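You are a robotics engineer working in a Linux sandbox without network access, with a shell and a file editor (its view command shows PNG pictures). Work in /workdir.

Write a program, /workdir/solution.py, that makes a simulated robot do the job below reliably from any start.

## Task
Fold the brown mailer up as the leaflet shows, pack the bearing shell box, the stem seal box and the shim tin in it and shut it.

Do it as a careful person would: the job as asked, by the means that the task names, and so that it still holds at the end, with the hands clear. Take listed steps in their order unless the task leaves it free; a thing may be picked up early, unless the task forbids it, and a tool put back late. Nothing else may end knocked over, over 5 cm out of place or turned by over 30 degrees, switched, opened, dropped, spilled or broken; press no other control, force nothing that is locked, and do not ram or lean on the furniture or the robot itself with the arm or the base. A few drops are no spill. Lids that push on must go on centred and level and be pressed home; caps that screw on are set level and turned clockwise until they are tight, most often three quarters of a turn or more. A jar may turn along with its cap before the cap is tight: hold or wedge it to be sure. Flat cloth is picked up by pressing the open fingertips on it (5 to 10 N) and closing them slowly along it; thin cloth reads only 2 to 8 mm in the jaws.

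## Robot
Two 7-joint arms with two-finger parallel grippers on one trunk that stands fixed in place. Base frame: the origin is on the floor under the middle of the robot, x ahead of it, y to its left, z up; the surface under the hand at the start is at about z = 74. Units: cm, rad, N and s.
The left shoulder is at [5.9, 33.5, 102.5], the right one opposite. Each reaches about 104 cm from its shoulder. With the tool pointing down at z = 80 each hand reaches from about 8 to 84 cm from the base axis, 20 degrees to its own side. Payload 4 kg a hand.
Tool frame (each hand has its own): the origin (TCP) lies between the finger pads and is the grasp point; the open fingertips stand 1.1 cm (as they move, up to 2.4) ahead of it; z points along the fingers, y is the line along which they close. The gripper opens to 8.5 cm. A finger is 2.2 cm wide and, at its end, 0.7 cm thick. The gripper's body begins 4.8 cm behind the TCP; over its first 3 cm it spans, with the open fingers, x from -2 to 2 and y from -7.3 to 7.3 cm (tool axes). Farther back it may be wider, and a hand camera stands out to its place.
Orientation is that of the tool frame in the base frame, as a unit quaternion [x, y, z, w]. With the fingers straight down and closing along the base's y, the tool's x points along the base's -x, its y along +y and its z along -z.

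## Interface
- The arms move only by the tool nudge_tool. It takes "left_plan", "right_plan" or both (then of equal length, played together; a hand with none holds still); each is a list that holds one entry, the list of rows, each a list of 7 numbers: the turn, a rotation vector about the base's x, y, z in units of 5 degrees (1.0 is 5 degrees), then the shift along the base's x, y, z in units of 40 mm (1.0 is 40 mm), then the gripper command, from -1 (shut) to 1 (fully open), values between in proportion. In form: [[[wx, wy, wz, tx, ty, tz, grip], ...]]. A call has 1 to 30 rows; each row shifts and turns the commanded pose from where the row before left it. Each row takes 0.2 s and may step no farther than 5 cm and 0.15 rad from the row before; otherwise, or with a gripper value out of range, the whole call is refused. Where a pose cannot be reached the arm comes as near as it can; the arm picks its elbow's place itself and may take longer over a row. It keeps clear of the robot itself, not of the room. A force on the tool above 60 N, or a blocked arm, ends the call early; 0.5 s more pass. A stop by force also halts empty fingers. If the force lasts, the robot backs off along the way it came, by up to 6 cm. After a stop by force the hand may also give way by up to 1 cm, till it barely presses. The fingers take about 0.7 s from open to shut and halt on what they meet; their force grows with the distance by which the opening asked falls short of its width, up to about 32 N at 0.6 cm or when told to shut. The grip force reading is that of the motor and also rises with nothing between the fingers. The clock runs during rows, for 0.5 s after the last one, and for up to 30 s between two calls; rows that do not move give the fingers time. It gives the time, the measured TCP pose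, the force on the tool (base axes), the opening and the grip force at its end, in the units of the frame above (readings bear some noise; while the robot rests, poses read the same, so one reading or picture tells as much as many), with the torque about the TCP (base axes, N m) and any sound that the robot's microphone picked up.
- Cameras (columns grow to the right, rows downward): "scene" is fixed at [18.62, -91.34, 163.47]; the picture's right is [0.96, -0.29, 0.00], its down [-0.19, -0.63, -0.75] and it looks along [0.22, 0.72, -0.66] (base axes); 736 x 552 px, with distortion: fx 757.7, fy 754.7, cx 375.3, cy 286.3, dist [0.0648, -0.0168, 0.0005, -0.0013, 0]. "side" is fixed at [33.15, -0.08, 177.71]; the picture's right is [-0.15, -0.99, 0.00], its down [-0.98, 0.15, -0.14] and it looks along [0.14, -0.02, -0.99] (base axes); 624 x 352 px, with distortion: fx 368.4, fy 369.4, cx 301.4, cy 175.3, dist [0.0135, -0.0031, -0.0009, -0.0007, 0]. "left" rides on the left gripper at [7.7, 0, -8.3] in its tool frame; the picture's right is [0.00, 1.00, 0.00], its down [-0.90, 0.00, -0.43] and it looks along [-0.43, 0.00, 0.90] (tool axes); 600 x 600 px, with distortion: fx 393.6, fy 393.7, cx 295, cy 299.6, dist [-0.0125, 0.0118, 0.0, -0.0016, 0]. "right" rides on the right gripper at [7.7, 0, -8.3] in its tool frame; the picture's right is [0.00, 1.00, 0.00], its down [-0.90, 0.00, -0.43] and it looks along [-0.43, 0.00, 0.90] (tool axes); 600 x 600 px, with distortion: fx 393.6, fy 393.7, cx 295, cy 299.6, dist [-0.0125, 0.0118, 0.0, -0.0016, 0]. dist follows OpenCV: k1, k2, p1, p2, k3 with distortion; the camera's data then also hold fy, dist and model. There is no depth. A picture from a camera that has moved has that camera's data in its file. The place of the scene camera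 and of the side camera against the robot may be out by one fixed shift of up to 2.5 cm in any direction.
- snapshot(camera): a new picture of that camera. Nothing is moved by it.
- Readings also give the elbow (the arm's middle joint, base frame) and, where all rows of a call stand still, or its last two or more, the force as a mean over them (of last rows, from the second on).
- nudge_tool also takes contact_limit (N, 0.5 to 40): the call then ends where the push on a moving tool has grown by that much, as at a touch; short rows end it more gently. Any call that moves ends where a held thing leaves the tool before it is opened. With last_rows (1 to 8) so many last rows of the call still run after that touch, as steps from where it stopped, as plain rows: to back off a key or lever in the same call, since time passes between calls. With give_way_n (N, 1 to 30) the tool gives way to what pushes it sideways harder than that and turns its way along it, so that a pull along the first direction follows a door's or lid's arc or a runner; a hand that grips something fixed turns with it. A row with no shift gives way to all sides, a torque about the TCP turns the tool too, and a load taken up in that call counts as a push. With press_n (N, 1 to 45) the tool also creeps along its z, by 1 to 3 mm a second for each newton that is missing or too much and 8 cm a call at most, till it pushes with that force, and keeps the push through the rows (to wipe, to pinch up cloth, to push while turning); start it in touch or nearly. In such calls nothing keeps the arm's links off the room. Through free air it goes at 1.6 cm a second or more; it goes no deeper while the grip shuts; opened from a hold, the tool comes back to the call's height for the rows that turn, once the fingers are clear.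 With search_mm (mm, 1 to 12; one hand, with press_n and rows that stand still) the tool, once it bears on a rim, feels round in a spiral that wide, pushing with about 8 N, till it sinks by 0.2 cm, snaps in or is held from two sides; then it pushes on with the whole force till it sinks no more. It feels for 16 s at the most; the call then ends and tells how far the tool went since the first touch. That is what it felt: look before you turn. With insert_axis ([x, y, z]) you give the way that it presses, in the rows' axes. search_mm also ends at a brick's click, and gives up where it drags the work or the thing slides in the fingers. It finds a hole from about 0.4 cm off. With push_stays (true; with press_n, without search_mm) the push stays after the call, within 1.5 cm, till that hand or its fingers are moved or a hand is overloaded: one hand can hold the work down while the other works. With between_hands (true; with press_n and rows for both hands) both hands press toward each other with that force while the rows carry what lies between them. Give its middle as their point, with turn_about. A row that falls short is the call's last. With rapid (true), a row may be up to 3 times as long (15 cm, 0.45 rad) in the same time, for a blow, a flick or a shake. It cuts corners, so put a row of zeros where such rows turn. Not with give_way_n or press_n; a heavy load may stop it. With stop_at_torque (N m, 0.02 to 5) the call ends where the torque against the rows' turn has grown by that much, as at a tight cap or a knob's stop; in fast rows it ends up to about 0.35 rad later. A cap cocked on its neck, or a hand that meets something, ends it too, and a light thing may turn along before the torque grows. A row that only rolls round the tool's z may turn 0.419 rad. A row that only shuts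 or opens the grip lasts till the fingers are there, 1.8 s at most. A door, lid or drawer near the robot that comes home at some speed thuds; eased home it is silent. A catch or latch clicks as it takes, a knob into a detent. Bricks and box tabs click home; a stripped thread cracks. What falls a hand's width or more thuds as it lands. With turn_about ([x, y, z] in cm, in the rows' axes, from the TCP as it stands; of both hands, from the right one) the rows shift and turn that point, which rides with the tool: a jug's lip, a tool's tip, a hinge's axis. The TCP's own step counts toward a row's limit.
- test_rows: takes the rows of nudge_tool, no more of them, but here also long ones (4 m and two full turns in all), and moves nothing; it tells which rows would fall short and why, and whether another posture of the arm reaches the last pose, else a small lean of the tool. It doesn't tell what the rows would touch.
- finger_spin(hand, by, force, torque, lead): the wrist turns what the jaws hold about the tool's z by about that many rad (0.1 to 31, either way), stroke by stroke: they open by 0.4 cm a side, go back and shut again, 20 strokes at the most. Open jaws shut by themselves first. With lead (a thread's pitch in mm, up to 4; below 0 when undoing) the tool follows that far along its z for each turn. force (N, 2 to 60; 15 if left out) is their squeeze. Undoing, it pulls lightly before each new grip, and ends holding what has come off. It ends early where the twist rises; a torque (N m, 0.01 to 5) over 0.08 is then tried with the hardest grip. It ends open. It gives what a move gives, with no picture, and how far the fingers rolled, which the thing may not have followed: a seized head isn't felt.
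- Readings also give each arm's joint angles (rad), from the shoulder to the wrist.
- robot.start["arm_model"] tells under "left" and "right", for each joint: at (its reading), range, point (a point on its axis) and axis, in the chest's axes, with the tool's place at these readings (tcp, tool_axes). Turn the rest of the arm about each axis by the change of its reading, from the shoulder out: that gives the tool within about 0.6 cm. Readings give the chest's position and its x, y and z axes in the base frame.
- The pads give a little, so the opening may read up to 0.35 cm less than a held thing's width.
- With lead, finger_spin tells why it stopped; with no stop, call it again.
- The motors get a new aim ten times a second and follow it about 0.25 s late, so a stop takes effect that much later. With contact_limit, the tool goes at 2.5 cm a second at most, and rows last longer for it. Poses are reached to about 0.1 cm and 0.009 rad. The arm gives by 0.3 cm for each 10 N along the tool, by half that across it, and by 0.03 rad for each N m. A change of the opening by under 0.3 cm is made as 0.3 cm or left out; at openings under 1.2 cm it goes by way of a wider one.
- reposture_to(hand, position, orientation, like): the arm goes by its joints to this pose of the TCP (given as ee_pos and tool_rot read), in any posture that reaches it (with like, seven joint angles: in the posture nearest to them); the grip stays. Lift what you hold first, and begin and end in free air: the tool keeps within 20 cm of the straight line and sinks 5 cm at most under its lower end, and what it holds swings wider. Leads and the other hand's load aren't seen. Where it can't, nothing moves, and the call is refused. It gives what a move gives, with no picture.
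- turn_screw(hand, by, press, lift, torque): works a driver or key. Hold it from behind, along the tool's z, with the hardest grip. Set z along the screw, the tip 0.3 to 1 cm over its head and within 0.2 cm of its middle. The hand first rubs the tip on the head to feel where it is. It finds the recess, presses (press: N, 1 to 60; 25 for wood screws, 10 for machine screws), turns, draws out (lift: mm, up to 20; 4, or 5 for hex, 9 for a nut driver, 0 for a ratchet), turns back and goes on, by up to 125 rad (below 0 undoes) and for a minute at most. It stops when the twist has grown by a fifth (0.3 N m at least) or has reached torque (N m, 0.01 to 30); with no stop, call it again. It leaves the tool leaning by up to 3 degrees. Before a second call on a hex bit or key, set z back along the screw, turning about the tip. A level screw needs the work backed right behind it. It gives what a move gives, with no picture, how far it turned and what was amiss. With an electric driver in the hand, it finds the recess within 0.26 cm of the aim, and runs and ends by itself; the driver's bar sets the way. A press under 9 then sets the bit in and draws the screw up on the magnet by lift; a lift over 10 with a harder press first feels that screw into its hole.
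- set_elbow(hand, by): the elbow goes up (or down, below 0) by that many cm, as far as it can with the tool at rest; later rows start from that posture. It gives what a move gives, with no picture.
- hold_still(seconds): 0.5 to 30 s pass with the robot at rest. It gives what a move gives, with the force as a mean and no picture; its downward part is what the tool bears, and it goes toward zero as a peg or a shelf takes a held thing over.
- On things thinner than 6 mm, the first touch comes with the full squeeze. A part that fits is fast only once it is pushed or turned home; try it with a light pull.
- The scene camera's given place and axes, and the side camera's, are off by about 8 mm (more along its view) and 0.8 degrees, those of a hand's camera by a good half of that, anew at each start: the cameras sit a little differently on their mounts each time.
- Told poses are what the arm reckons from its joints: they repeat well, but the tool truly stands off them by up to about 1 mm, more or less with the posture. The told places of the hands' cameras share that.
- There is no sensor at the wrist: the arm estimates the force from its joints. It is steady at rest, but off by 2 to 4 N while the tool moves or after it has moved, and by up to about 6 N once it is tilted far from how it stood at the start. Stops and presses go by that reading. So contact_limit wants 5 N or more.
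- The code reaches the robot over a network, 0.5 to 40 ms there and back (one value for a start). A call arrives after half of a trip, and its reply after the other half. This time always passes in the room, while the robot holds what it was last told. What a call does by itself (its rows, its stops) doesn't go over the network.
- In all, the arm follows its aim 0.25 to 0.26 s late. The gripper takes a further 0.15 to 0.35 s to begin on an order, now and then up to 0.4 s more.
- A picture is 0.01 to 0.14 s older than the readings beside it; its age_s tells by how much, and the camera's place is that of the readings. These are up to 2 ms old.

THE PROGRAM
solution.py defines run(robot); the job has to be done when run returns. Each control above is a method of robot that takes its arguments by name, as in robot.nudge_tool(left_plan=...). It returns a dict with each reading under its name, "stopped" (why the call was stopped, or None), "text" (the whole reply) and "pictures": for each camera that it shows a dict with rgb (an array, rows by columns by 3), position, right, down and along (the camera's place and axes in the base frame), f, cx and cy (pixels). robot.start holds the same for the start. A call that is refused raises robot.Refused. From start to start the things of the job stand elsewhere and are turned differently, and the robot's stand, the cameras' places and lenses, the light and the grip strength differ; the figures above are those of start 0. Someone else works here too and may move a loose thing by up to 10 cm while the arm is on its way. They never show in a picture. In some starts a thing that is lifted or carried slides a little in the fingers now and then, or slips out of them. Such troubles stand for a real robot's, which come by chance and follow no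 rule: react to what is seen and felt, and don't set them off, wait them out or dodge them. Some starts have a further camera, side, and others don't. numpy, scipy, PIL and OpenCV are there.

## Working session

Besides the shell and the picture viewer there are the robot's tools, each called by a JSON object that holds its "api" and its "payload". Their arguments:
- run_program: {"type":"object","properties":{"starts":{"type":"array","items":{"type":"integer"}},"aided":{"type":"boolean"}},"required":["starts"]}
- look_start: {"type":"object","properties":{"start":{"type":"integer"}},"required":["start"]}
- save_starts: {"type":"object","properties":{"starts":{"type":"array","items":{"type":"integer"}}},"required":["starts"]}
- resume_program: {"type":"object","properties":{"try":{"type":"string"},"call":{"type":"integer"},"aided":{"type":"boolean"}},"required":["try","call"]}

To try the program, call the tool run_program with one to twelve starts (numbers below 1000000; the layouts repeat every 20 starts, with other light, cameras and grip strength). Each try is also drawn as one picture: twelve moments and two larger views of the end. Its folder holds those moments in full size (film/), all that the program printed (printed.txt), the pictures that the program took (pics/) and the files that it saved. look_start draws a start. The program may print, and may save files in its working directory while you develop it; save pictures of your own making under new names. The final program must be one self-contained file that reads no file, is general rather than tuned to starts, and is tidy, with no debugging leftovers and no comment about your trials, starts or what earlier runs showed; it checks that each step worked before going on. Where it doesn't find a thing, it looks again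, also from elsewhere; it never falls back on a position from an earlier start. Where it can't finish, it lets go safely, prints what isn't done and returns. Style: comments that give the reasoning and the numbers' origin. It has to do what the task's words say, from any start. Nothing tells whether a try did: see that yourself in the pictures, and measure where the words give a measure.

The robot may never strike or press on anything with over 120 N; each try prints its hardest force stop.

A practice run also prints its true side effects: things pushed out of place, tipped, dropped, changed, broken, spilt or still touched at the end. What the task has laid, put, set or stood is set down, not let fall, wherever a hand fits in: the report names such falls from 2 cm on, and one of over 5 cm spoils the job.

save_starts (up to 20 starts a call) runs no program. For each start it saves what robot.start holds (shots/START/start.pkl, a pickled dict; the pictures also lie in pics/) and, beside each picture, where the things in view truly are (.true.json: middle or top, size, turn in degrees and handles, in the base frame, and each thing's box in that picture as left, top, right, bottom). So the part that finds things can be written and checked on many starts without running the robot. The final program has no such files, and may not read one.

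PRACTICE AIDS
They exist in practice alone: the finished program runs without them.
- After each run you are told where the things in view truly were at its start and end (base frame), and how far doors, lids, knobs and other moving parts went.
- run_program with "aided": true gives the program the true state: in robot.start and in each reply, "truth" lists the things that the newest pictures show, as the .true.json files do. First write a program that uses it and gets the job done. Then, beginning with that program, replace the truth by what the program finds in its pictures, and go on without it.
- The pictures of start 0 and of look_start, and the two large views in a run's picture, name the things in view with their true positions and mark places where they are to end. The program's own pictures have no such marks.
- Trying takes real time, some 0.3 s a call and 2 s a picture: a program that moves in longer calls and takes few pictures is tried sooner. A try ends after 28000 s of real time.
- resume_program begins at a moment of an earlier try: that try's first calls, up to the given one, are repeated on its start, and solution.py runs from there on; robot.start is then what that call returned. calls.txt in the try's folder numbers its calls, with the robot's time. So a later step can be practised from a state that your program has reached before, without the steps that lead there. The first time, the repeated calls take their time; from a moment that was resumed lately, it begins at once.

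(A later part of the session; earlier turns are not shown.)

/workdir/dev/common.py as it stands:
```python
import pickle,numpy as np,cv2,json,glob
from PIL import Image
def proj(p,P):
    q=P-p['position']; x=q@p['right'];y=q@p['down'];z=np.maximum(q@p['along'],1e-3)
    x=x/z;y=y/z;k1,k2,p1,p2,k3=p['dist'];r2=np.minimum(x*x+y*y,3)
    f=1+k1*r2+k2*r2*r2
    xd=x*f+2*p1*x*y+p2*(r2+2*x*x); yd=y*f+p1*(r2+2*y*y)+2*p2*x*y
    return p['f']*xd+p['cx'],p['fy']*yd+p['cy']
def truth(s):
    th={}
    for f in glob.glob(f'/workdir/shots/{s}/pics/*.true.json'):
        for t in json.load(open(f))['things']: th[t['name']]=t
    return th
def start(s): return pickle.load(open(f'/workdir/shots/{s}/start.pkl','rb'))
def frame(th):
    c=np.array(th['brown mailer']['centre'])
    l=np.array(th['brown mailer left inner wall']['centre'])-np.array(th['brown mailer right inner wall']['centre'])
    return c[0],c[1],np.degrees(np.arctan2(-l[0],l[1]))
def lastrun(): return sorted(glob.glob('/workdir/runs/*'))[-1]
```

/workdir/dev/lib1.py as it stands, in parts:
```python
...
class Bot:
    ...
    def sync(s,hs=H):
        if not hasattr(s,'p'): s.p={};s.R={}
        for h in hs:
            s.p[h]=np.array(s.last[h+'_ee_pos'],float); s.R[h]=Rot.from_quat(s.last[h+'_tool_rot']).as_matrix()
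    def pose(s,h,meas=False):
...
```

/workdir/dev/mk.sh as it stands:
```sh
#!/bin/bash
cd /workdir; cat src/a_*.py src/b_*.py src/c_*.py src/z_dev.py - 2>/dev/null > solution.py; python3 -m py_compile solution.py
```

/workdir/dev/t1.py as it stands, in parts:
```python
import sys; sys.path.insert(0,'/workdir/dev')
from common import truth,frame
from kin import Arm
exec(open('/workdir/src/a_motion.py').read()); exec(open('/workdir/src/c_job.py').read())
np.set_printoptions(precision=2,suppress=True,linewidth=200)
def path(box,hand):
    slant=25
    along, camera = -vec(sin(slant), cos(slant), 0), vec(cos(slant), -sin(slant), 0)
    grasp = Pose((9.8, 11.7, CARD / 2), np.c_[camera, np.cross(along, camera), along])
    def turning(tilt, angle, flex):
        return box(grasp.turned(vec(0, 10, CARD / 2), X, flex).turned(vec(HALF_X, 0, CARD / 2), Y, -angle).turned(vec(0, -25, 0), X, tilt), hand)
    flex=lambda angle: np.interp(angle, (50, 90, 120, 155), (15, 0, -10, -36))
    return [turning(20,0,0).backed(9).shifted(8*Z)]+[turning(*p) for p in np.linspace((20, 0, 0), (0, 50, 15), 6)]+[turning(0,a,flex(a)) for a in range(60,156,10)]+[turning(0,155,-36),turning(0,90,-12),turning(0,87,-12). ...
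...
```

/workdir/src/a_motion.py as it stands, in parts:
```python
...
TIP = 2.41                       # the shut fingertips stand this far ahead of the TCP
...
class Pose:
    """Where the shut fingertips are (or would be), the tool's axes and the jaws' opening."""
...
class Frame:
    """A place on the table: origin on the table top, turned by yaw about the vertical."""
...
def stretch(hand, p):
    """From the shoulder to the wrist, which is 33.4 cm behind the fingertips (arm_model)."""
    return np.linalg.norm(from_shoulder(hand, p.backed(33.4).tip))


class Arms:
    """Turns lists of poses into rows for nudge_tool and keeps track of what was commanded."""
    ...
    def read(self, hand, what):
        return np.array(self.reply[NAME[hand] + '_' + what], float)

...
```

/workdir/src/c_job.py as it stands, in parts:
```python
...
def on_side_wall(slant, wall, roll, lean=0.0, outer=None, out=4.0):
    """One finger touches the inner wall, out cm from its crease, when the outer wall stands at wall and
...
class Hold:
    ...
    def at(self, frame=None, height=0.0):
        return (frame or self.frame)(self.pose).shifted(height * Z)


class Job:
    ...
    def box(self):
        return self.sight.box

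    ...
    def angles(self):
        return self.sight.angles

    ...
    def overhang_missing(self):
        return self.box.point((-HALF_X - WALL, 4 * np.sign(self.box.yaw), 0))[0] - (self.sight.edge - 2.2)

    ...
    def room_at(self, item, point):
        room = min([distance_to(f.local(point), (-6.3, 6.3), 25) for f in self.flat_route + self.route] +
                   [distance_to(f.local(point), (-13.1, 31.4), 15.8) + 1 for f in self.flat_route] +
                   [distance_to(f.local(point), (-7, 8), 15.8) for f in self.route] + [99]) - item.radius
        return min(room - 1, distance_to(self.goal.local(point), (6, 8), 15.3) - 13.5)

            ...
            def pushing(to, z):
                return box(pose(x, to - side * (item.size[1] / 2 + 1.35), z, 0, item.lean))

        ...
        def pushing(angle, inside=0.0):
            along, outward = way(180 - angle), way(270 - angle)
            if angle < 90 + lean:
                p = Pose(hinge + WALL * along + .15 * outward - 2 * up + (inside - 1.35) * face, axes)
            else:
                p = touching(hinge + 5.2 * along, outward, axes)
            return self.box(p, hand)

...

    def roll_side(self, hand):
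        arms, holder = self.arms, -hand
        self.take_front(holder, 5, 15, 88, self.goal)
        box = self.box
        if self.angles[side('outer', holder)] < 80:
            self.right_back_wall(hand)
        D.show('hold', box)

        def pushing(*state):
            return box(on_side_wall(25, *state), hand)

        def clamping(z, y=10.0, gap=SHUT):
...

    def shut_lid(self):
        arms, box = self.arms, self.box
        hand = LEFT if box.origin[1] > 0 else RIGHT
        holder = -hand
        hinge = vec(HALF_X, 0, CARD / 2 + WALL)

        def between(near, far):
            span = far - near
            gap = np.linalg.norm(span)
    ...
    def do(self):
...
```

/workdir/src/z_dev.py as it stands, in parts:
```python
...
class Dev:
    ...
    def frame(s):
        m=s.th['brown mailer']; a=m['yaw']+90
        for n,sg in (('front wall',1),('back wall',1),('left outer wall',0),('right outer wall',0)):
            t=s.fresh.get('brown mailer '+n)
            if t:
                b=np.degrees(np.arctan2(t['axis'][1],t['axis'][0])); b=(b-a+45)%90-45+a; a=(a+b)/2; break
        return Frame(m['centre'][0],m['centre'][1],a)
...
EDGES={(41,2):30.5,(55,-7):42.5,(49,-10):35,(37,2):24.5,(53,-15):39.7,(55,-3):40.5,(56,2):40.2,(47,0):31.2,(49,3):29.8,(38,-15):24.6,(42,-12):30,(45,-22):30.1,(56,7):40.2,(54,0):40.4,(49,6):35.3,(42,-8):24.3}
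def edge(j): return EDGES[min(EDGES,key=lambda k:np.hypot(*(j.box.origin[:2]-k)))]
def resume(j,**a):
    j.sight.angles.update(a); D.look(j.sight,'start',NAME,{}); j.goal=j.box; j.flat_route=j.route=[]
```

```bash
cd /workdir; python3 - <<'E'
s=open('/workdir/src/z_dev.py').read()
a=s.index("EDGES={"); b=s.index("def resume")
s=s[:a]+'''EDGES={(41,2,-15):30.5,(55,-7,3):42.5,(49,-10,9):35,(37,2,-20):24.5,(53,-15,21):39.7,(55,-3,-9):40.5,(56,2,8):40.2,(47,0,14):31.2,(49,3,2):29.8,(47,0,15.2):34.4,(38,-15,15):24.6,(42,-12,21):30,(45,-22,-7):30.1,(56,7,-9):40.2,(46,-3,-9):34.5,(54,0,-27):40.4,(49,6,34):35.3,(47,-8,-19):35.3,(42,-8,25):24.3,(45,-11,12):35.5}
def edge(j): return EDGES[min(EDGES,key=lambda k:np.linalg.norm(np.r_[j.box.origin[:2],j.box.yaw]-k))]
'''+s[b:]
open('/workdir/src/z_dev.py','w').write(s)
E
cat > dev/dry.py <<'E'
# kinematic dry run: ideal world, reports reach problems
import sys; sys.path.insert(0,'/workdir/dev')
import common, kin
src=''.join(open('/workdir/src/'+f).read() for f in ('a_motion.py','b_sight.py','c_job.py','z_dev.py')).replace('print(','(lambda *a,**k:0)(')
exec(src)
class Null:
    chunk=30
    def __getattr__(s,n): return lambda *a,**k: True
D=Null()
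def who():
    f=sys._getframe(); n=[]
    while f: n.append(f.f_code.co_name); f=f.f_back
    return '/'.join(x for x in n[::-1] if x in vars(Job) and x not in('do',))
class Fake:
    def __init__(s,st):
        s.start=st; s.r=dict(st); s.r['text']=''; s.r['stopped']=None; s.bad={}; s.arm={h:kin.Arm(h) for h in('left','right')}; s.t=0
    def nudge_tool(s,**k):
        for h in ('left','right'):
            if h+'_plan' not in k: continue
            p=np.array(s.r[h+'_ee_pos'],float); R=Rotation.from_quat(s.r[h+'_tool_rot']).as_matrix()
            for row in k[h+'_plan'][0]:
                row=np.array(row); assert np.linalg.norm(row[3:6])*4<=5.001 and np.radians(np.linalg.norm(row[:3])*5)<=.1501 and abs(row[6])<=1,(who(),row)
                p=p+row[3:6]*4; R=Rotation.from_rotvec(np.radians(row[:3]*5)).as_matrix()@R
                st=stretch(1 if h=='left' else -1,Pose(p+TIP*R[:,2],R))
                if not 27<st<72.5:
                    o=s.bad.get((who(),h),50); s.bad[who(),h]=round(st if abs(st-50)>abs(o-50) else o,1)
            s.r[h+'_ee_pos']=p; s.r[h+'_tool_rot']=Rotation.from_matrix(R).as_quat()
        s.t+=.5+.2*len(k.get('left_plan',k.get('right_plan'))[0])
        s.r['text']='heard: click'; return dict(s.r)
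    def hold_still(s,seconds): s.t+=seconds; return dict(s.r)
    def reposture_to(s,hand,position,orientation,like): s.r[hand+'_ee_pos']=position; s.r[hand+'_tool_rot']=orientation; return dict(s.r)
def gap(s,h):
    f=sys._getframe(1)
    while f:
        if f.f_code.co_name in('pick','carry'): return f.f_locals['hold'].width if 'hold' in f.f_locals else 0
        if f.f_code.co_name=='roll_side': return .92
        if f.f_code.co_name=='shut_lid': return s.aim[h].gap
        f=f.f_back
    return .29
Arms.gap=gap
for n in map(int,sys.argv[1:] or range(20)):
    th=common.truth(n); x,y,a=common.frame(th); r=Fake(common.start(n)); j=Job(r); s=j.sight; s.box=Frame(x,y,a); parks=[]
    for i in j.items: i.at=Frame(*th[i.name]['centre'][:2],th[i.name]['yaw'])
    def follow(hands,e):
        s.angles.update(e)
        if who().endswith('front_wall/look') and not e: s.box=Frame(s.box.origin[0]-j.overhang_missing(),s.box.origin[1],s.box.yaw)
        if who().endswith('back_wall/look'): s.box=Frame(s.box.origin[0]-2,s.box.origin[1],s.box.yaw-7*j.back_hand)
    s.follow=follow
    mr=j.make_room
    def make_room(i):
        b=i.at; mr(i); parks.append('%s%s%.0f'%(i.name[1],'>' if i.at is not b else ' ',j.room_at(i,i.at.origin)))
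    j.make_room=make_room
    try: j.do()
    except Failed as e: print('FAIL',who(),e)
    print(n,'t%.0f'%r.t,'st(%.0f,%.0f)'%(j.station.origin[0]-x,j.station.yaw-a),parks,r.bad)
E
python3 dev/dry.py
```

```text
FAIL  the fingers missed the front wall
0 t303 st(0,11) ['h>2', 't 9', 'e 7'] {}Traceback (most recent call last):
  File "/workdir/dev/dry.py", line 53, in <module>
    try: j.do()
         ~~~~^^
  File "<string>", line 819, in do
  File "/workdir/dev/dry.py", line 51, in make_room
    b=i.at; mr(i); parks.append('%s%s%.0f'%(i.name[1],'>' if i.at is not b else ' ',j.room_at(i,i.at.origin)))
            ~~^^^
  File "<string>", line 479, in make_room
  File "<string>", line 421, in pick
  File "<string>", line 404, in holds
TypeError: can't multiply sequence by non-int of type 'numpy.bool'
```

```bash
cd /workdir; sed -i "s/        if f.f_code.co_name=='roll_side': return .92/        if f.f_code.co_name=='take_front': return .29\n&/" dev/dry.py; sed -i "s/            sides = \[(0, item.size\[1\])\] + .*/            sides = [(t, w) for t, w in ((0, item.size[1]), (90, item.size[0])) if w < OPEN - 1]/" src/c_job.py; python3 dev/dry.py | sed 's/np.float64//g'
```

```text
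0 t615 st(0,11) ['h>2', 't 9', 'e 7'] {}
1 t637 st(-2,5) ['h 3', 't>3', 'e>2'] {}
2 t606 st(-3,-1) ['h 8', 't 12', 'e 0'] {('roll_side', 'left'): (25.7)}
3 t624 st(2,16) ['h 4', 't 12', 'e>2'] {}
4 t639 st(-2,1) ['h>2', 't>2', 'e 2'] {}
5 t607 st(-3,1) ['h 22', 't 10', 'e 8'] {}
6 t603 st(-4,-0) ['h 3', 't 0', 'e 2'] {}
7 t642 st(2,0) ['h>2', 't 0', 'e>2'] {}
8 t610 st(-9,0) ['h 3', 't 3', 'e 1'] {}
9 t626 st(2,-1) ['h>2', 't 3', 'e 0'] {}
10 t669 st(-2,-11) ['h>3', 't>2', 'e>2'] {('roll_side', 'left'): (25.7)}
11 t621 st(2,-11) ['h 2', 't 1', 'e>2'] {('roll_side', 'left'): (25.7)}
12 t622 st(-4,-1) ['h>2', 't 1', 'e 0'] {('roll_side', 'left'): (25.7)}
13 t605 st(-5,1) ['h 8', 't 1', 'e 5'] {}
14 t624 st(-1,1) ['h 8', 't 10', 'e>2'] {}
15 t627 st(2,1) ['h 7', 't 2', 'e>2'] {}
16 t619 st(2,-14) ['h 16', 't 0', 'e 1'] {}
17 t626 st(2,3) ['h>2', 't>2', 'e 4'] {('roll_side', 'left'): (25.7)}
18 t650 st(-6,-21) ['h>2', 't 3', 'e>2'] {('roll_side', 'left'): (25.7)}
19 t609 st(0,-2) ['h 1', 't>2', 'e 10'] {('roll_side', 'left'): (25.7)}
```

```bash
cd /workdir; python3 - <<'E'
s=open('src/c_job.py').read()
s=s.replace('''        def pushing(*state):
            return box(on_side_wall(25, *state), hand)
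''','''        def pushing(wall, roll, lean=0, *more):
            return box(on_side_wall(25 - lean / 2, wall, roll, lean, *more), hand)
''')
open('src/c_job.py','w').write(s)
E
python3 dev/dry.py 2 10 18 | sed 's/np.float64//g'; dev/mk.sh <<'E'
def test(j): j.do()
E
```

```text
2 t606 st(-3,-1) ['h 8', 't 12', 'e 0'] {}
10 t669 st(-2,-11) ['h>3', 't>2', 'e>2'] {}
18 t650 st(-6,-21) ['h>2', 't 3', 'e>2'] {}
```

{"api": "run_program", "payload": {"starts": [41,43,52,55,56], "aided": true}}

```text
start 41: the program ran to its end; ended at 61 s after 37 calls; force stops 0; side effects: none; picture: runs/064_start41/film.png
truly, at the start (base frame, cm): brown mailer middle [55.2, -7.3, 74.1], turned -87.0 degrees; bearing shell box middle [67.4, -33.8, 74.8], turned -107.0 degrees; brown mailer inside top [55.6, -7.3, 74.3], turned -87.0 degrees; stem seal box middle [85.7, 18.1, 74.8], turned -107.0 degrees; shim tin middle [55.0, -38.8, 74.8], turned -100.0 degrees; brown mailer right inner wall middle [56.3, -28.6, 74.1], turned to 0.0 degrees (shut 90.0, open 0.0); brown mailer right wall top middle [56.1, -24.9, 74.1], turned to 0.0 degrees (shut 90.0, open 0.0); brown mailer right outer wall middle [55.9, -21.1, 74.1], turned to 0.0 degrees (shut 90.0, open 0.0); brown mailer right front ear middle [46.4, -20.5, 74.1], turned to -0.0 degrees (shut 90.0, open 0.0); brown mailer left front ear middle [45.1, 4.9, 74.1], turned to -0.0 degrees (shut 90.0, open 0.0); brown mailer right back ear middle [65.3, -19.6, 74.1], turned to 0.0 degrees (shut 90.0, open 0.0); brown mailer left outer wall middle [54.5, 6.5, 74.1], turned to 0.0 degrees (shut 90.0, open 0.0); brown mailer left wall top middle [54.3, 10.3, 74.1], turned to 0.0 degrees (shut 90.0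, open 0.0); brown mailer left inner wall middle [54.1, 14.0, 74.1], turned to 0.0 degrees (shut 90.0, open 0.0); brown mailer front wall middle [45.6, -7.8, 74.1], turned to 0.0 degrees (shut 90.0, open 0.0); brown mailer left back ear middle [64.0, 5.9, 74.1], turned to 0.0 degrees (shut 90.0, open 0.0)
truly, at the end (base frame, cm): brown mailer middle [55.2, -7.3, 74.1], turned -87.0 degrees; bearing shell box middle [67.4, -33.7, 74.8], turned -108.0 degrees; brown mailer inside top [55.6, -7.3, 74.3], turned -87.0 degrees; stem seal box middle [70.5, 20.2, 74.8], turned -102.0 degrees; shim tin middle [55.0, -38.8, 74.8], turned -100.0 degrees; brown mailer right inner wall middle [56.3, -28.6, 74.1], turned to 0.0 degrees (shut 90.0, open 0.0); brown mailer right back ear middle [65.3, -19.6, 74.1], turned to 0.0 degrees (shut 90.0, open 0.0); brown mailer right wall top middle [56.1, -24.9, 74.1], turned to 0.0 degrees (shut 90.0, open 0.0); brown mailer right lid wing middle [74.9, -18.1, 74.1], turned to 0.0 degrees (shut 90.0, open 0.0); brown mailer right outer wall middle [55.9, -21.1, 74.1], turned to 0.0 degrees (shut 90.0, open 0.0); brown mailer right front ear middle [46.4, -20.5, 74.1], turned to -0.0 degrees (shut 90.0, open 0.0); brown mailer back wall middle [64.8, -6.8, 74.1], turned to -0.0 degrees (shut 90.0, open 0.0); brown mailer lid middle [74.2, -6.3, 74.1], turned to -0.0 degrees (shut 90.0, open 0.0); brown mailer left inner wall middle [54.1, 14.0, 74.1], turned to 0.0 degrees (shut 90.0, open 0.0); brown mailer left wall top middle [54.3, 10.3, 74.1], turned to 0.0 degrees (shut 90.0, open 0.0); brown mailer left front ear middle [45.1, 4.9, 74.1], turned to -0.0 degrees (shut 90.0, open 0.0)
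truly, parts that move: brown mailer right inner wall turns from 90 (shut) to 0 (open) degrees: 0 at the start, 0 to 0 on the way, 0 at the end; brown mailer right wall top turns from 90 (shut) to 0 (open) degrees: 0 at the start, 0 to 0 on the way, 0 at the end; brown mailer right outer wall turns from 90 (shut) to 0 (open) degrees: 0 at the start, 0 to 0 on the way, 0 at the end; brown mailer right front ear turns from 90 (shut) to 0 (open) degrees: -0 at the start, -0 to -0 on the way, -0 at the end; brown mailer left front ear turns from 90 (shut) to 0 (open) degrees: -0 at the start, -0 to -0 on the way, -0 at the end; brown mailer right back ear turns from 90 (shut) to 0 (open) degrees: 0 at the start, 0 to 0 on the way, 0 at the end; brown mailer left outer wall turns from 90 (shut) to 0 (open) degrees: 0 at the start, 0 to 0 on the way, 0 at the end; brown mailer left wall top turns from 90 (shut) to 0 (open) degrees: 0 at the start, 0 to 0 on the way, 0 at the end
at fail t=61 [55.2 -7.3  0.1] 3 t0 F=180 | L [0 0 0] R [ 0 -1  0]

start 43: the program ran to its end; ended at 381 s after 188 calls; force stops 1, the hardest at 65 N; side effects: mailer front is still touched; mailer left side is still touched; mailer left roll is still touched; mailer left inner is still touched; picture: runs/064_start43/film.png
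truly, at the start (base frame, cm): brown mailer middle [37.4, 1.9, 74.1], turned -110.0 degrees; bearing shell box middle [55.0, -23.7, 74.8], turned 11.0 degrees; brown mailer inside top [37.8, 1.7, 74.3], turned -110.0 degrees; stem seal box middle [64.7, 39.5, 74.8], turned -2.0 degrees; shim tin middle [42.4, -31.3, 74.8], turned -121.0 degrees; brown mailer right lid wing middle [51.3, -15.7, 74.1], turned to 0.0 degrees (shut 90.0, open 0.0); brown mailer left inner wall middle [44.7, 21.9, 74.1], turned to 0.0 degrees (shut 90.0, open 0.0); brown mailer left wall top middle [43.4, 18.4, 74.1], turned to 0.0 degrees (shut 90.0, open 0.0); brown mailer right back ear middle [41.9, -13.4, 74.1], turned to 0.0 degrees (shut 90.0, open 0.0); brown mailer left outer wall middle [42.1, 14.8, 74.1], turned to 0.0 degrees (shut 90.0, open 0.0); brown mailer left back ear middle [50.7, 10.6, 74.1], turned to 0.0 degrees (shut 90.0, open 0.0); brown mailer lid middle [55.3, -4.7, 74.1], turned to -0.0 degrees (shut 90.0, open 0.0); brown mailer left front ear middle [32.9, 17.1, 74.1], turned to -0.0 degrees (shut 90.0, open 0.0); brown mailer tuck flap middle [63.8, -7.8, 74.1], turned to -0.0 degrees (shut 90.0, open 0.0); brown mailer back wall middle [46.5, -1.4, 74.1], turned to -0.0 degrees (shut 90.0, open 0.0); brown mailer right wall top middle [31.4, -14.6, 74.1], turned to 0.0 degrees (shut 90.0, open 0.0)
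truly, at the end (base frame, cm): brown mailer middle [43.9, 2.0, 74.2], turned -90.0 degrees; bearing shell box middle [55.5, -29.3, 74.8], turned -15.0 degrees; brown mailer inside top [44.3, 2.0, 74.3], turned -90.0 degrees; stem seal box middle [64.7, 39.5, 74.8], turned -2.0 degrees; shim tin middle [42.4, -31.3, 74.8], turned -121.0 degrees; brown mailer left inner wall middle [43.9, 11.7, 77.6], turned to 88.6 degrees (shut 90.0, open 0.0); brown mailer left outer wall middle [43.9, 12.3, 77.6], turned to 89.6 degrees (shut 90.0, open 0.0); brown mailer left back ear middle [47.4, 12.0, 77.6], turned to 89.5 degrees (shut 90.0, open 0.0); brown mailer left wall top middle [43.9, 12.0, 81.0], turned to 91.8 degrees (shut 90.0, open 0.0); brown mailer left front ear middle [40.4, 12.0, 77.6], turned to 89.5 degrees (shut 90.0, open 0.0); brown mailer front wall middle [37.6, 2.0, 77.6], turned to 88.2 degrees (shut 90.0, open 0.0); brown mailer right front ear middle [40.4, -8.3, 77.6], turned to 84.9 degrees (shut 90.0, open 0.0); brown mailer right outer wall middle [43.9, -10.9, 76.6], turned to 43.6 degrees (shut 90.0, open 0.0); brown mailer right back ear middle [47.5, -8.3, 77.6], turned to 83.3 degrees (shut 90.0, open 0.0); brown mailer back wall middle [50.2, 2.0, 77.6], turned to 87.1 degrees (shut 90.0, open 0.0); brown mailer left lid wing middle [50.6, 13.8, 87.1], turned to 0.2 degrees (shut 90.0, open 0.0)
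truly, parts that move: brown mailer right lid wing turns from 90 (shut) to 0 (open) degrees: 0 at the start, 0 to 1.5 on the way, 1.3 at the end; brown mailer left inner wall turns from 90 (shut) to 0 (open) degrees: 0 at the start, 0 to 109.5 on the way, 88.6 at the end; brown mailer left wall top turns from 90 (shut) to 0 (open) degrees: 0 at the start, 0 to 94.5 on the way, 91.8 at the end; brown mailer right back ear turns from 90 (shut) to 0 (open) degrees: 0 at the start, -16.2 to 142.4 on the way, 83.3 at the end; brown mailer left outer wall turns from 90 (shut) to 0 (open) degrees: 0 at the start, 0 to 90.4 on the way, 89.6 at the end; brown mailer left back ear turns from 90 (shut) to 0 (open) degrees: 0 at the start, -34.2 to 144.6 on the way, 89.5 at the end; brown mailer lid turns from 90 (shut) to 0 (open) degrees: -0 at the start, -0.3 to -0 on the way, -0.1 at the end; brown mailer left front ear turns from 90 (shut) to 0 (open) degrees: -0 at the start, -11.4 to 143.5 on the way, 89.5 at the end
at fail t=381 [43.9  2.   0.2] 0 t0 B=87 F=88 lbe=90 lfe=90 li=89 lo=90 lt=92 rbe=83 rfe=85 ro=44 | L [ 1 -2  4] R [0 0 2]

start 52: the program ran to its end; ended at 427 s after 194 calls; force stops 1, the hardest at 63 N; side effects: mailer front is still touched; mailer right side is still touched; mailer right roll is still touched; mailer right inner is still touched; picture: runs/064_start52/film.png
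truly, at the start (base frame, cm): brown mailer middle [44.9, -22.4, 74.1], turned -97.0 degrees; bearing shell box middle [54.2, -45.9, 74.8], turned -30.0 degrees; brown mailer inside top [45.3, -22.4, 74.3], turned -97.0 degrees; stem seal box middle [58.2, 20.9, 74.8], turned 17.0 degrees; shim tin middle [63.5, -44.2, 74.8], turned 5.0 degrees; brown mailer left front ear middle [37.2, -8.5, 74.1], turned to -0.0 degrees (shut 90.0, open 0.0); brown mailer left inner wall middle [47.6, -1.2, 74.1], turned to 0.0 degrees (shut 90.0, open 0.0); brown mailer left wall top middle [47.2, -4.9, 74.1], turned to 0.0 degrees (shut 90.0, open 0.0); brown mailer left outer wall middle [46.7, -8.7, 74.1], turned to 0.0 degrees (shut 90.0, open 0.0); brown mailer front wall middle [35.4, -21.2, 74.1], turned to 0.0 degrees (shut 90.0, open 0.0); brown mailer left back ear middle [55.9, -10.9, 74.1], turned to 0.0 degrees (shut 90.0, open 0.0); brown mailer right inner wall middle [42.2, -43.5, 74.1], turned to 0.0 degrees (shut 90.0, open 0.0); brown mailer right wall top middle [42.7, -39.8, 74.1], turned to 0.0 degrees (shut 90.0, open 0.0); brown mailer right outer wall middle [43.2, -36.1, 74.1], turned to 0.0 degrees (shut 90.0, open 0.0); brown mailer right back ear middle [52.7, -36.2, 74.1], turned to 0.0 degrees (shut 90.0, open 0.0); brown mailer back wall middle [54.5, -23.6, 74.1], turned to -0.0 degrees (shut 90.0, open 0.0)
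truly, at the end (base frame, cm): brown mailer middle [44.2, -7.8, 74.2], turned -89.0 degrees; bearing shell box middle [54.2, -45.9, 74.8], turned -30.0 degrees; brown mailer inside top [44.6, -7.8, 74.3], turned -89.0 degrees; stem seal box middle [58.2, 20.9, 74.8], turned 17.0 degrees; shim tin middle [63.5, -44.2, 74.8], turned 5.0 degrees; brown mailer right inner wall middle [44.5, -17.4, 77.6], turned to 89.5 degrees (shut 90.0, open 0.0); brown mailer right outer wall middle [44.5, -18.1, 77.6], turned to 89.9 degrees (shut 90.0, open 0.0); brown mailer right front ear middle [41.0, -17.9, 77.5], turned to 89.6 degrees (shut 90.0, open 0.0); brown mailer right back ear middle [47.9, -17.7, 77.5], turned to 89.6 degrees (shut 90.0, open 0.0); brown mailer right wall top middle [44.5, -17.7, 81.0], turned to 90.9 degrees (shut 90.0, open 0.0); brown mailer left front ear middle [40.5, 2.2, 77.5], turned to 89.5 degrees (shut 90.0, open 0.0); brown mailer front wall middle [38.0, -7.9, 77.6], turned to 88.5 degrees (shut 90.0, open 0.0); brown mailer left inner wall middle [44.0, 1.9, 77.8], turned to 98.2 degrees (shut 90.0, open 0.0); brown mailer left wall top middle [44.0, 2.3, 81.1], turned to 81.1 degrees (shut 90.0, open 0.0); brown mailer left outer wall middle [44.0, 2.6, 77.6], turned to 89.7 degrees (shut 90.0, open 0.0); brown mailer left back ear middle [47.4, 2.3, 77.5], turned to 89.5 degrees (shut 90.0, open 0.0)
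truly, parts that move: brown mailer left front ear turns from 90 (shut) to 0 (open) degrees: -0 at the start, -10.3 to 140.6 on the way, 89.5 at the end; brown mailer left inner wall turns from 90 (shut) to 0 (open) degrees: 0 at the start, 0 to 109.7 on the way, 98.2 at the end; brown mailer left wall top turns from 90 (shut) to 0 (open) degrees: 0 at the start, 0 to 91.6 on the way, 81.1 at the end; brown mailer left outer wall turns from 90 (shut) to 0 (open) degrees: 0 at the start, 0 to 90.4 on the way, 89.7 at the end; brown mailer front wall turns from 90 (shut) to 0 (open) degrees: 0 at the start, 0 to 139.9 on the way, 88.5 at the end; brown mailer left back ear turns from 90 (shut) to 0 (open) degrees: 0 at the start, -18.2 to 145.6 on the way, 89.5 at the end; brown mailer right inner wall turns from 90 (shut) to 0 (open) degrees: 0 at the start, -0.1 to 109.5 on the way, 89.5 at the end; brown mailer right wall top turns from 90 (shut) to 0 (open) degrees: 0 at the start, 0 to 99.9 on the way, 90.9 at the end
at fail t=427 [44.2 -7.8  0.2] 1 t0 B=89 F=88 lbe=90 lfe=90 li=98 lo=90 lt=81 rbe=90 rfe=90 ri=90 ro=90 rt=91 | L [-1  3  3] R [-3  2  6]

start 55: the program ran to its end; ended at 441 s after 214 calls; force stops 1, the hardest at 62 N; side effects: mailer front is still touched; mailer right side is still touched; mailer right roll is still touched; mailer right inner is still touched; picture: runs/064_start55/film.png
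truly, at the start (base frame, cm): brown mailer middle [54.3, -0.3, 74.1], turned -117.0 degrees; bearing shell box middle [70.1, -27.5, 74.8], turned -124.0 degrees; brown mailer inside top [54.6, -0.4, 74.3], turned -117.0 degrees; stem seal box middle [72.4, 27.7, 74.8], turned -139.0 degrees; shim tin middle [69.1, -37.9, 74.8], turned 11.0 degrees; brown mailer right inner wall middle [44.7, -19.3, 74.1], turned to 0.0 degrees (shut 90.0, open 0.0); brown mailer right wall top middle [46.4, -16.0, 74.1], turned to 0.0 degrees (shut 90.0, open 0.0); brown mailer right outer wall middle [48.1, -12.6, 74.1], turned to 0.0 degrees (shut 90.0, open 0.0); brown mailer right back ear middle [57.0, -15.9, 74.1], turned to 0.0 degrees (shut 90.0, open 0.0); brown mailer left front ear middle [51.5, 15.4, 74.1], turned to -0.0 degrees (shut 90.0, open 0.0); brown mailer front wall middle [45.7, 4.0, 74.1], turned to 0.0 degrees (shut 90.0, open 0.0); brown mailer right lid wing middle [66.1, -19.3, 74.1], turned to 0.0 degrees (shut 90.0, open 0.0); brown mailer right front ear middle [40.1, -7.5, 74.1], turned to -0.0 degrees (shut 90.0, open 0.0); brown mailer left outer wall middle [60.4, 12.1, 74.1], turned to 0.0 degrees (shut 90.0, open 0.0); brown mailer left wall top middle [62.1, 15.5, 74.1], turned to 0.0 degrees (shut 90.0, open 0.0); brown mailer left inner wall middle [63.8, 18.8, 74.1], turned to 0.0 degrees (shut 90.0, open 0.0)
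truly, at the end (base frame, cm): brown mailer middle [48.9, -0.1, 74.2], turned -90.0 degrees; bearing shell box middle [61.4, -30.9, 74.8], turned -17.0 degrees; brown mailer inside top [49.3, -0.1, 74.3], turned -90.0 degrees; stem seal box middle [72.4, 27.7, 74.8], turned -139.0 degrees; shim tin middle [69.1, -37.9, 74.8], turned 11.0 degrees; brown mailer right inner wall middle [48.9, -9.7, 77.7], turned to 90.8 degrees (shut 90.0, open 0.0); brown mailer right outer wall middle [48.9, -10.4, 77.6], turned to 90.0 degrees (shut 90.0, open 0.0); brown mailer right back ear middle [52.4, -10.1, 77.5], turned to 89.6 degrees (shut 90.0, open 0.0); brown mailer right wall top middle [48.9, -10.1, 81.1], turned to 89.6 degrees (shut 90.0, open 0.0); brown mailer right front ear middle [45.4, -10.1, 77.5], turned to 89.6 degrees (shut 90.0, open 0.0); brown mailer left front ear middle [45.4, 9.9, 77.6], turned to 89.6 degrees (shut 90.0, open 0.0); brown mailer front wall middle [42.7, -0.1, 77.6], turned to 88.6 degrees (shut 90.0, open 0.0); brown mailer left wall top middle [48.9, 9.9, 81.1], turned to 79.6 degrees (shut 90.0, open 0.0); brown mailer left inner wall middle [48.9, 9.6, 77.8], turned to 99.8 degrees (shut 90.0, open 0.0); brown mailer left outer wall middle [48.9, 10.3, 77.6], turned to 89.7 degrees (shut 90.0, open 0.0); brown mailer left back ear middle [52.3, 9.9, 77.5], turned to 89.6 degrees (shut 90.0, open 0.0)
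truly, parts that move: brown mailer right inner wall turns from 90 (shut) to 0 (open) degrees: 0 at the start, 0 to 109 on the way, 90.8 at the end; brown mailer right wall top turns from 90 (shut) to 0 (open) degrees: 0 at the start, 0 to 99.8 on the way, 89.6 at the end; brown mailer right outer wall turns from 90 (shut) to 0 (open) degrees: 0 at the start, 0 to 90.4 on the way, 90 at the end; brown mailer right back ear turns from 90 (shut) to 0 (open) degrees: 0 at the start, -35.5 to 143.5 on the way, 89.6 at the end; brown mailer left front ear turns from 90 (shut) to 0 (open) degrees: -0 at the start, -10.6 to 140.5 on the way, 89.6 at the end; brown mailer front wall turns from 90 (shut) to 0 (open) degrees: 0 at the start, 0 to 140.1 on the way, 88.6 at the end; brown mailer right lid wing turns from 90 (shut) to 0 (open) degrees: 0 at the start, 0 to 0.1 on the way, 0 at the end; brown mailer right front ear turns from 90 (shut) to 0 (open) degrees: -0 at the start, -10.6 to 150.5 on the way, 89.6 at the end
at fail t=440 [48.9 -0.1  0.2] 0 t0 B=89 F=89 lbe=90 lfe=90 li=100 lo=90 lt=80 rbe=90 rfe=90 ri=91 ro=90 rt=90 | L [ 0  2 -1] R [0 0 5]

start 56: the program ran to its end; ended at 362 s after 174 calls; force stops 1, the hardest at 62 N; side effects: mailer front is still touched; mailer left side is still touched; mailer left roll is still touched; mailer left inner is still touched; picture: runs/064_start56/film.png
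truly, at the start (base frame, cm): brown mailer middle [49.2, 6.4, 74.1], turned -56.0 degrees; bearing shell box middle [48.3, -29.4, 74.8], turned -146.0 degrees; brown mailer inside top [49.5, 6.6, 74.3], turned -56.0 degrees; stem seal box middle [55.4, 37.1, 74.8], turned -24.0 degrees; shim tin middle [67.6, -38.8, 74.8], turned -36.0 degrees; brown mailer right front ear middle [48.5, -9.5, 74.1], turned to -0.0 degrees (shut 90.0, open 0.0); brown mailer right inner wall middle [61.2, -11.2, 74.1], turned to 0.0 degrees (shut 90.0, open 0.0); brown mailer right wall top middle [59.1, -8.1, 74.1], turned to 0.0 degrees (shut 90.0, open 0.0); brown mailer right outer wall middle [56.9, -5.0, 74.1], turned to 0.0 degrees (shut 90.0, open 0.0); brown mailer left back ear middle [49.8, 22.3, 74.1], turned to 0.0 degrees (shut 90.0, open 0.0); brown mailer back wall middle [57.1, 11.8, 74.1], turned to -0.0 degrees (shut 90.0, open 0.0); brown mailer left outer wall middle [41.4, 17.8, 74.1], turned to 0.0 degrees (shut 90.0, open 0.0); brown mailer left lid wing middle [58.3, 26.9, 74.1], turned to 0.0 degrees (shut 90.0, open 0.0); brown mailer left wall top middle [39.3, 20.9, 74.1], turned to 0.0 degrees (shut 90.0, open 0.0); brown mailer lid middle [64.9, 17.1, 74.1], turned to -0.0 degrees (shut 90.0, open 0.0); brown mailer left inner wall middle [37.2, 24.0, 74.1], turned to 0.0 degrees (shut 90.0, open 0.0)
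truly, at the end (base frame, cm): brown mailer middle [45.3, 2.0, 74.2], turned -90.0 degrees; bearing shell box middle [48.3, -29.4, 74.8], turned -146.0 degrees; brown mailer inside top [45.7, 2.0, 74.4], turned -90.0 degrees; stem seal box middle [55.4, 37.1, 74.8], turned -24.0 degrees; shim tin middle [67.6, -38.8, 74.8], turned -36.0 degrees; brown mailer left outer wall middle [45.3, 12.3, 77.6], turned to 90.0 degrees (shut 90.0, open 0.0); brown mailer left inner wall middle [45.3, 11.7, 77.8], turned to 99.4 degrees (shut 90.0, open 0.0); brown mailer left back ear middle [49.0, 12.0, 77.7], turned to 89.6 degrees (shut 90.0, open 0.0); brown mailer left wall top middle [45.3, 12.0, 81.1], turned to 80.9 degrees (shut 90.0, open 0.0); brown mailer left front ear middle [41.9, 12.0, 77.5], turned to 89.6 degrees (shut 90.0, open 0.0); brown mailer right front ear middle [41.8, -8.3, 77.7], turned to 84.4 degrees (shut 90.0, open 0.0); brown mailer front wall middle [39.1, 2.0, 77.6], turned to 88.4 degrees (shut 90.0, open 0.0); brown mailer right outer wall middle [45.3, -10.9, 76.7], turned to 42.4 degrees (shut 90.0, open 0.0); brown mailer right back ear middle [49.0, -8.4, 77.8], turned to 81.3 degrees (shut 90.0, open 0.0); brown mailer back wall middle [51.7, 2.0, 77.7], turned to 85.5 degrees (shut 90.0, open 0.0); brown mailer right wall top middle [45.3, -13.7, 79.2], turned to 1.2 degrees (shut 90.0, open 0.0)
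truly, parts that move: brown mailer right front ear turns from 90 (shut) to 0 (open) degrees: -0 at the start, -10.8 to 144.4 on the way, 84.4 at the end; brown mailer right inner wall turns from 90 (shut) to 0 (open) degrees: 0 at the start, 0 to 10.6 on the way, 1.3 at the end; brown mailer right wall top turns from 90 (shut) to 0 (open) degrees: 0 at the start, 0 to 12.7 on the way, 1.2 at the end; brown mailer right outer wall turns from 90 (shut) to 0 (open) degrees: 0 at the start, 0 to 90.4 on the way, 42.4 at the end; brown mailer left back ear turns from 90 (shut) to 0 (open) degrees: 0 at the start, -35.4 to 145.1 on the way, 89.6 at the end; brown mailer back wall turns from 90 (shut) to 0 (open) degrees: -0 at the start, -0.2 to 150.7 on the way, 85.5 at the end; brown mailer left outer wall turns from 90 (shut) to 0 (open) degrees: 0 at the start, 0 to 90.4 on the way, 90 at the end; brown mailer left lid wing turns from 90 (shut) to 0 (open) degrees: 0 at the start, 0 to 0.1 on the way, 0.1 at the end
at fail t=362 [45.3  2.   0.2] 0 t0 B=86 F=88 lbe=90 lfe=90 li=99 lo=90 lt=81 rbe=81 rfe=84 ro=42 | L [-3 -2  2] R [-1  0 -1]
```

```bash
cd /workdir; tail -6 runs/064_start41/log.txt | cut -c1-150; for s in 43 52 55 56; do echo "## $s"; grep -A9 -e '-- roll_side' runs/064_start$s/log.txt | grep -v 'joints\|^--\|FAILED\|at fail\|== ' | sed 's/l[bf]e=[0-9]* //g; s/r[bf]e=[0-9]* //g' | cut -c1-150; done
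```

```text
  picked stem seal box 7.01
  set False [ 0.   0.  -0.1] 7.01
park bearing shell box [ 67.4 -33.8  74. ] -> 68.5 -36.8 1.507027258722129
  picked bearing shell box 4.61
FAILED it slipped from the fingers
at fail t=61 [55.2 -7.3  0.1] 3 t0 F=180 | L [0 0 0] R [ 0 -1  0]
## 43
hold t=361 [-0.2  0.   0.2] 0 t0 B=86 F=88 ro=44 | L [ 0 -1 -1] R [-2  0  1]
158 t=375 [-0.2 -0.1  0.2] 0 t0 B=85 F=88 li=66 lo=90 lt=94 ro=44 | L [0 2 6] R [-1  0  0]
0.92 t=377 [-0.3  0.1  0.2] 0 t0 B=85 F=88 li=110 lo=90 lt=70 ro=44 | L [ 0  0 12] R [-3  3  0]
  note: heard: click, click
  note: stopped in row 14 (left hand): the force on the tool passed its limit at 65 N (the readings are from after the stop); the commanded pose is no
## 52
hold t=362 [-0.5  0.   0.2] -0 t0 B=85 F=88 ro=44 rt=5 | L [-2  0  0] R [-1  0  2]
158 t=378 [-0.5  0.   0.2] -0 t0 B=85 F=88 li=65 lo=90 lt=92 ro=43 | L [0 2 7] R [0 0 1]
0.96 t=380 [-0.4 -0.1  0.2] -0 t0 B=84 F=88 li=110 lo=90 lt=70 ro=43 | L [0 1 6] R [ 2 -1  1]
  note: heard: click, click
down 0.96 [1.85 9.93 1.47] t=383 [-0.4 -0.1  0.2] -0 t0 B=85 F=88 li=99 lo=90 lt=81 ro=43 | L [-9  8 45] R [ 2 -2  1]
hold t=407 [ 0.2 -0.   0.2] -0 t1 B=87 F=89 li=98 lo=90 lt=81 | L [0 2 0] R [-1  1  1]
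158 t=421 [0.2 0.1 0.1] -0 t0 B=88 F=88 li=98 lo=90 lt=81 ri=60 ro=90 rt=99 | L [0 3 2] R [-1 -2 10]
0.96 t=424 [0.1 0.  0.2] -0 t0 B=88 F=88 li=98 lo=90 lt=81 ri=110 ro=90 rt=71 | L [0 1 0] R [-2 -2 12]
  note: heard: click, click
  note: stopped in row 14 (right hand): the force on the tool passed its limit at 63 N (the readings are from after the stop); the commanded pose is n
## 55
hold t=369 [-0.1 -0.1  0.2] 0 t0 B=86 F=88 ro=45 rt=7 | L [ 1 -1 -3] R [ 0 -1  0]
158 t=384 [-0.2  0.   0.2] 0 t0 B=84 F=88 li=74 lo=89 lt=83 ro=45 | L [-1 -1  1] R [0 1 0]
0.92 t=387 [-0.2  0.   0.2] 0 t0 B=84 F=88 li=107 lo=90 lt=73 ro=45 | L [ 1 -2  1] R [1 2 1]
down 0.92 [ 1.69 10.    1.58] t=390 [-0.2  0.   0.2] 0 t0 B=84 F=88 li=102 lo=90 lt=78 ro=45 | L [-9  5 42] R [2 2 1]
0.92 t=395 [-0.2  0.   0.2] 0 t0 B=84 F=88 li=103 lo=90 lt=78 ro=45 | L [ 0 -2  0] R [1 1 1]
  note: heard: click, click
down 0.92 [1.64 9.97 1.71] t=398 [-0.2  0.   0.2] 0 t0 B=84 F=88 li=100 lo=90 lt=80 ro=45 | L [-11   6  42] R [4 1 1]
hold t=420 [0.  0.  0.2] 0 t0 B=87 F=89 li=100 lo=90 lt=80 | L [1 2 0] R [1 0 1]
158 t=435 [0.  0.1 0.1] 0 t0 B=88 F=88 li=100 lo=90 lt=80 ri=60 ro=90 rt=99 | L [0 4 0] R [ 0 -4 11]
0.96 t=437 [0.  0.  0.2] 0 t0 B=88 F=88 li=100 lo=90 lt=80 ri=109 ro=90 rt=71 | L [-1  1 -1] R [ 0 -3 13]
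  note: heard: click, click
  note: stopped in row 14 (right hand): the force on the tool passed its limit at 62 N (the readings are from after the stop); the commanded pose is n
## 56
hold t=342 [0.1 0.1 0.2] 0 t0 B=87 F=88 ro=43 | L [ 0  4 -3] R [-1  1 -2]
158 t=357 [ 0.1 -0.1  0.2] 0 t0 B=85 F=88 li=66 lo=90 lt=95 ro=43 | L [3 3 4] R [ 0 -2 -1]
0.97 t=359 [ 0.  -0.1  0.2] 0 t0 B=85 F=88 li=110 lo=90 lt=70 ro=42 | L [-2  2  8] R [-2 -2 -1]
  note: heard: click, click
  note: stopped in row 14 (left hand): the force on the tool passed its limit at 62 N (the readings are from after the stop); the commanded pose is no
```

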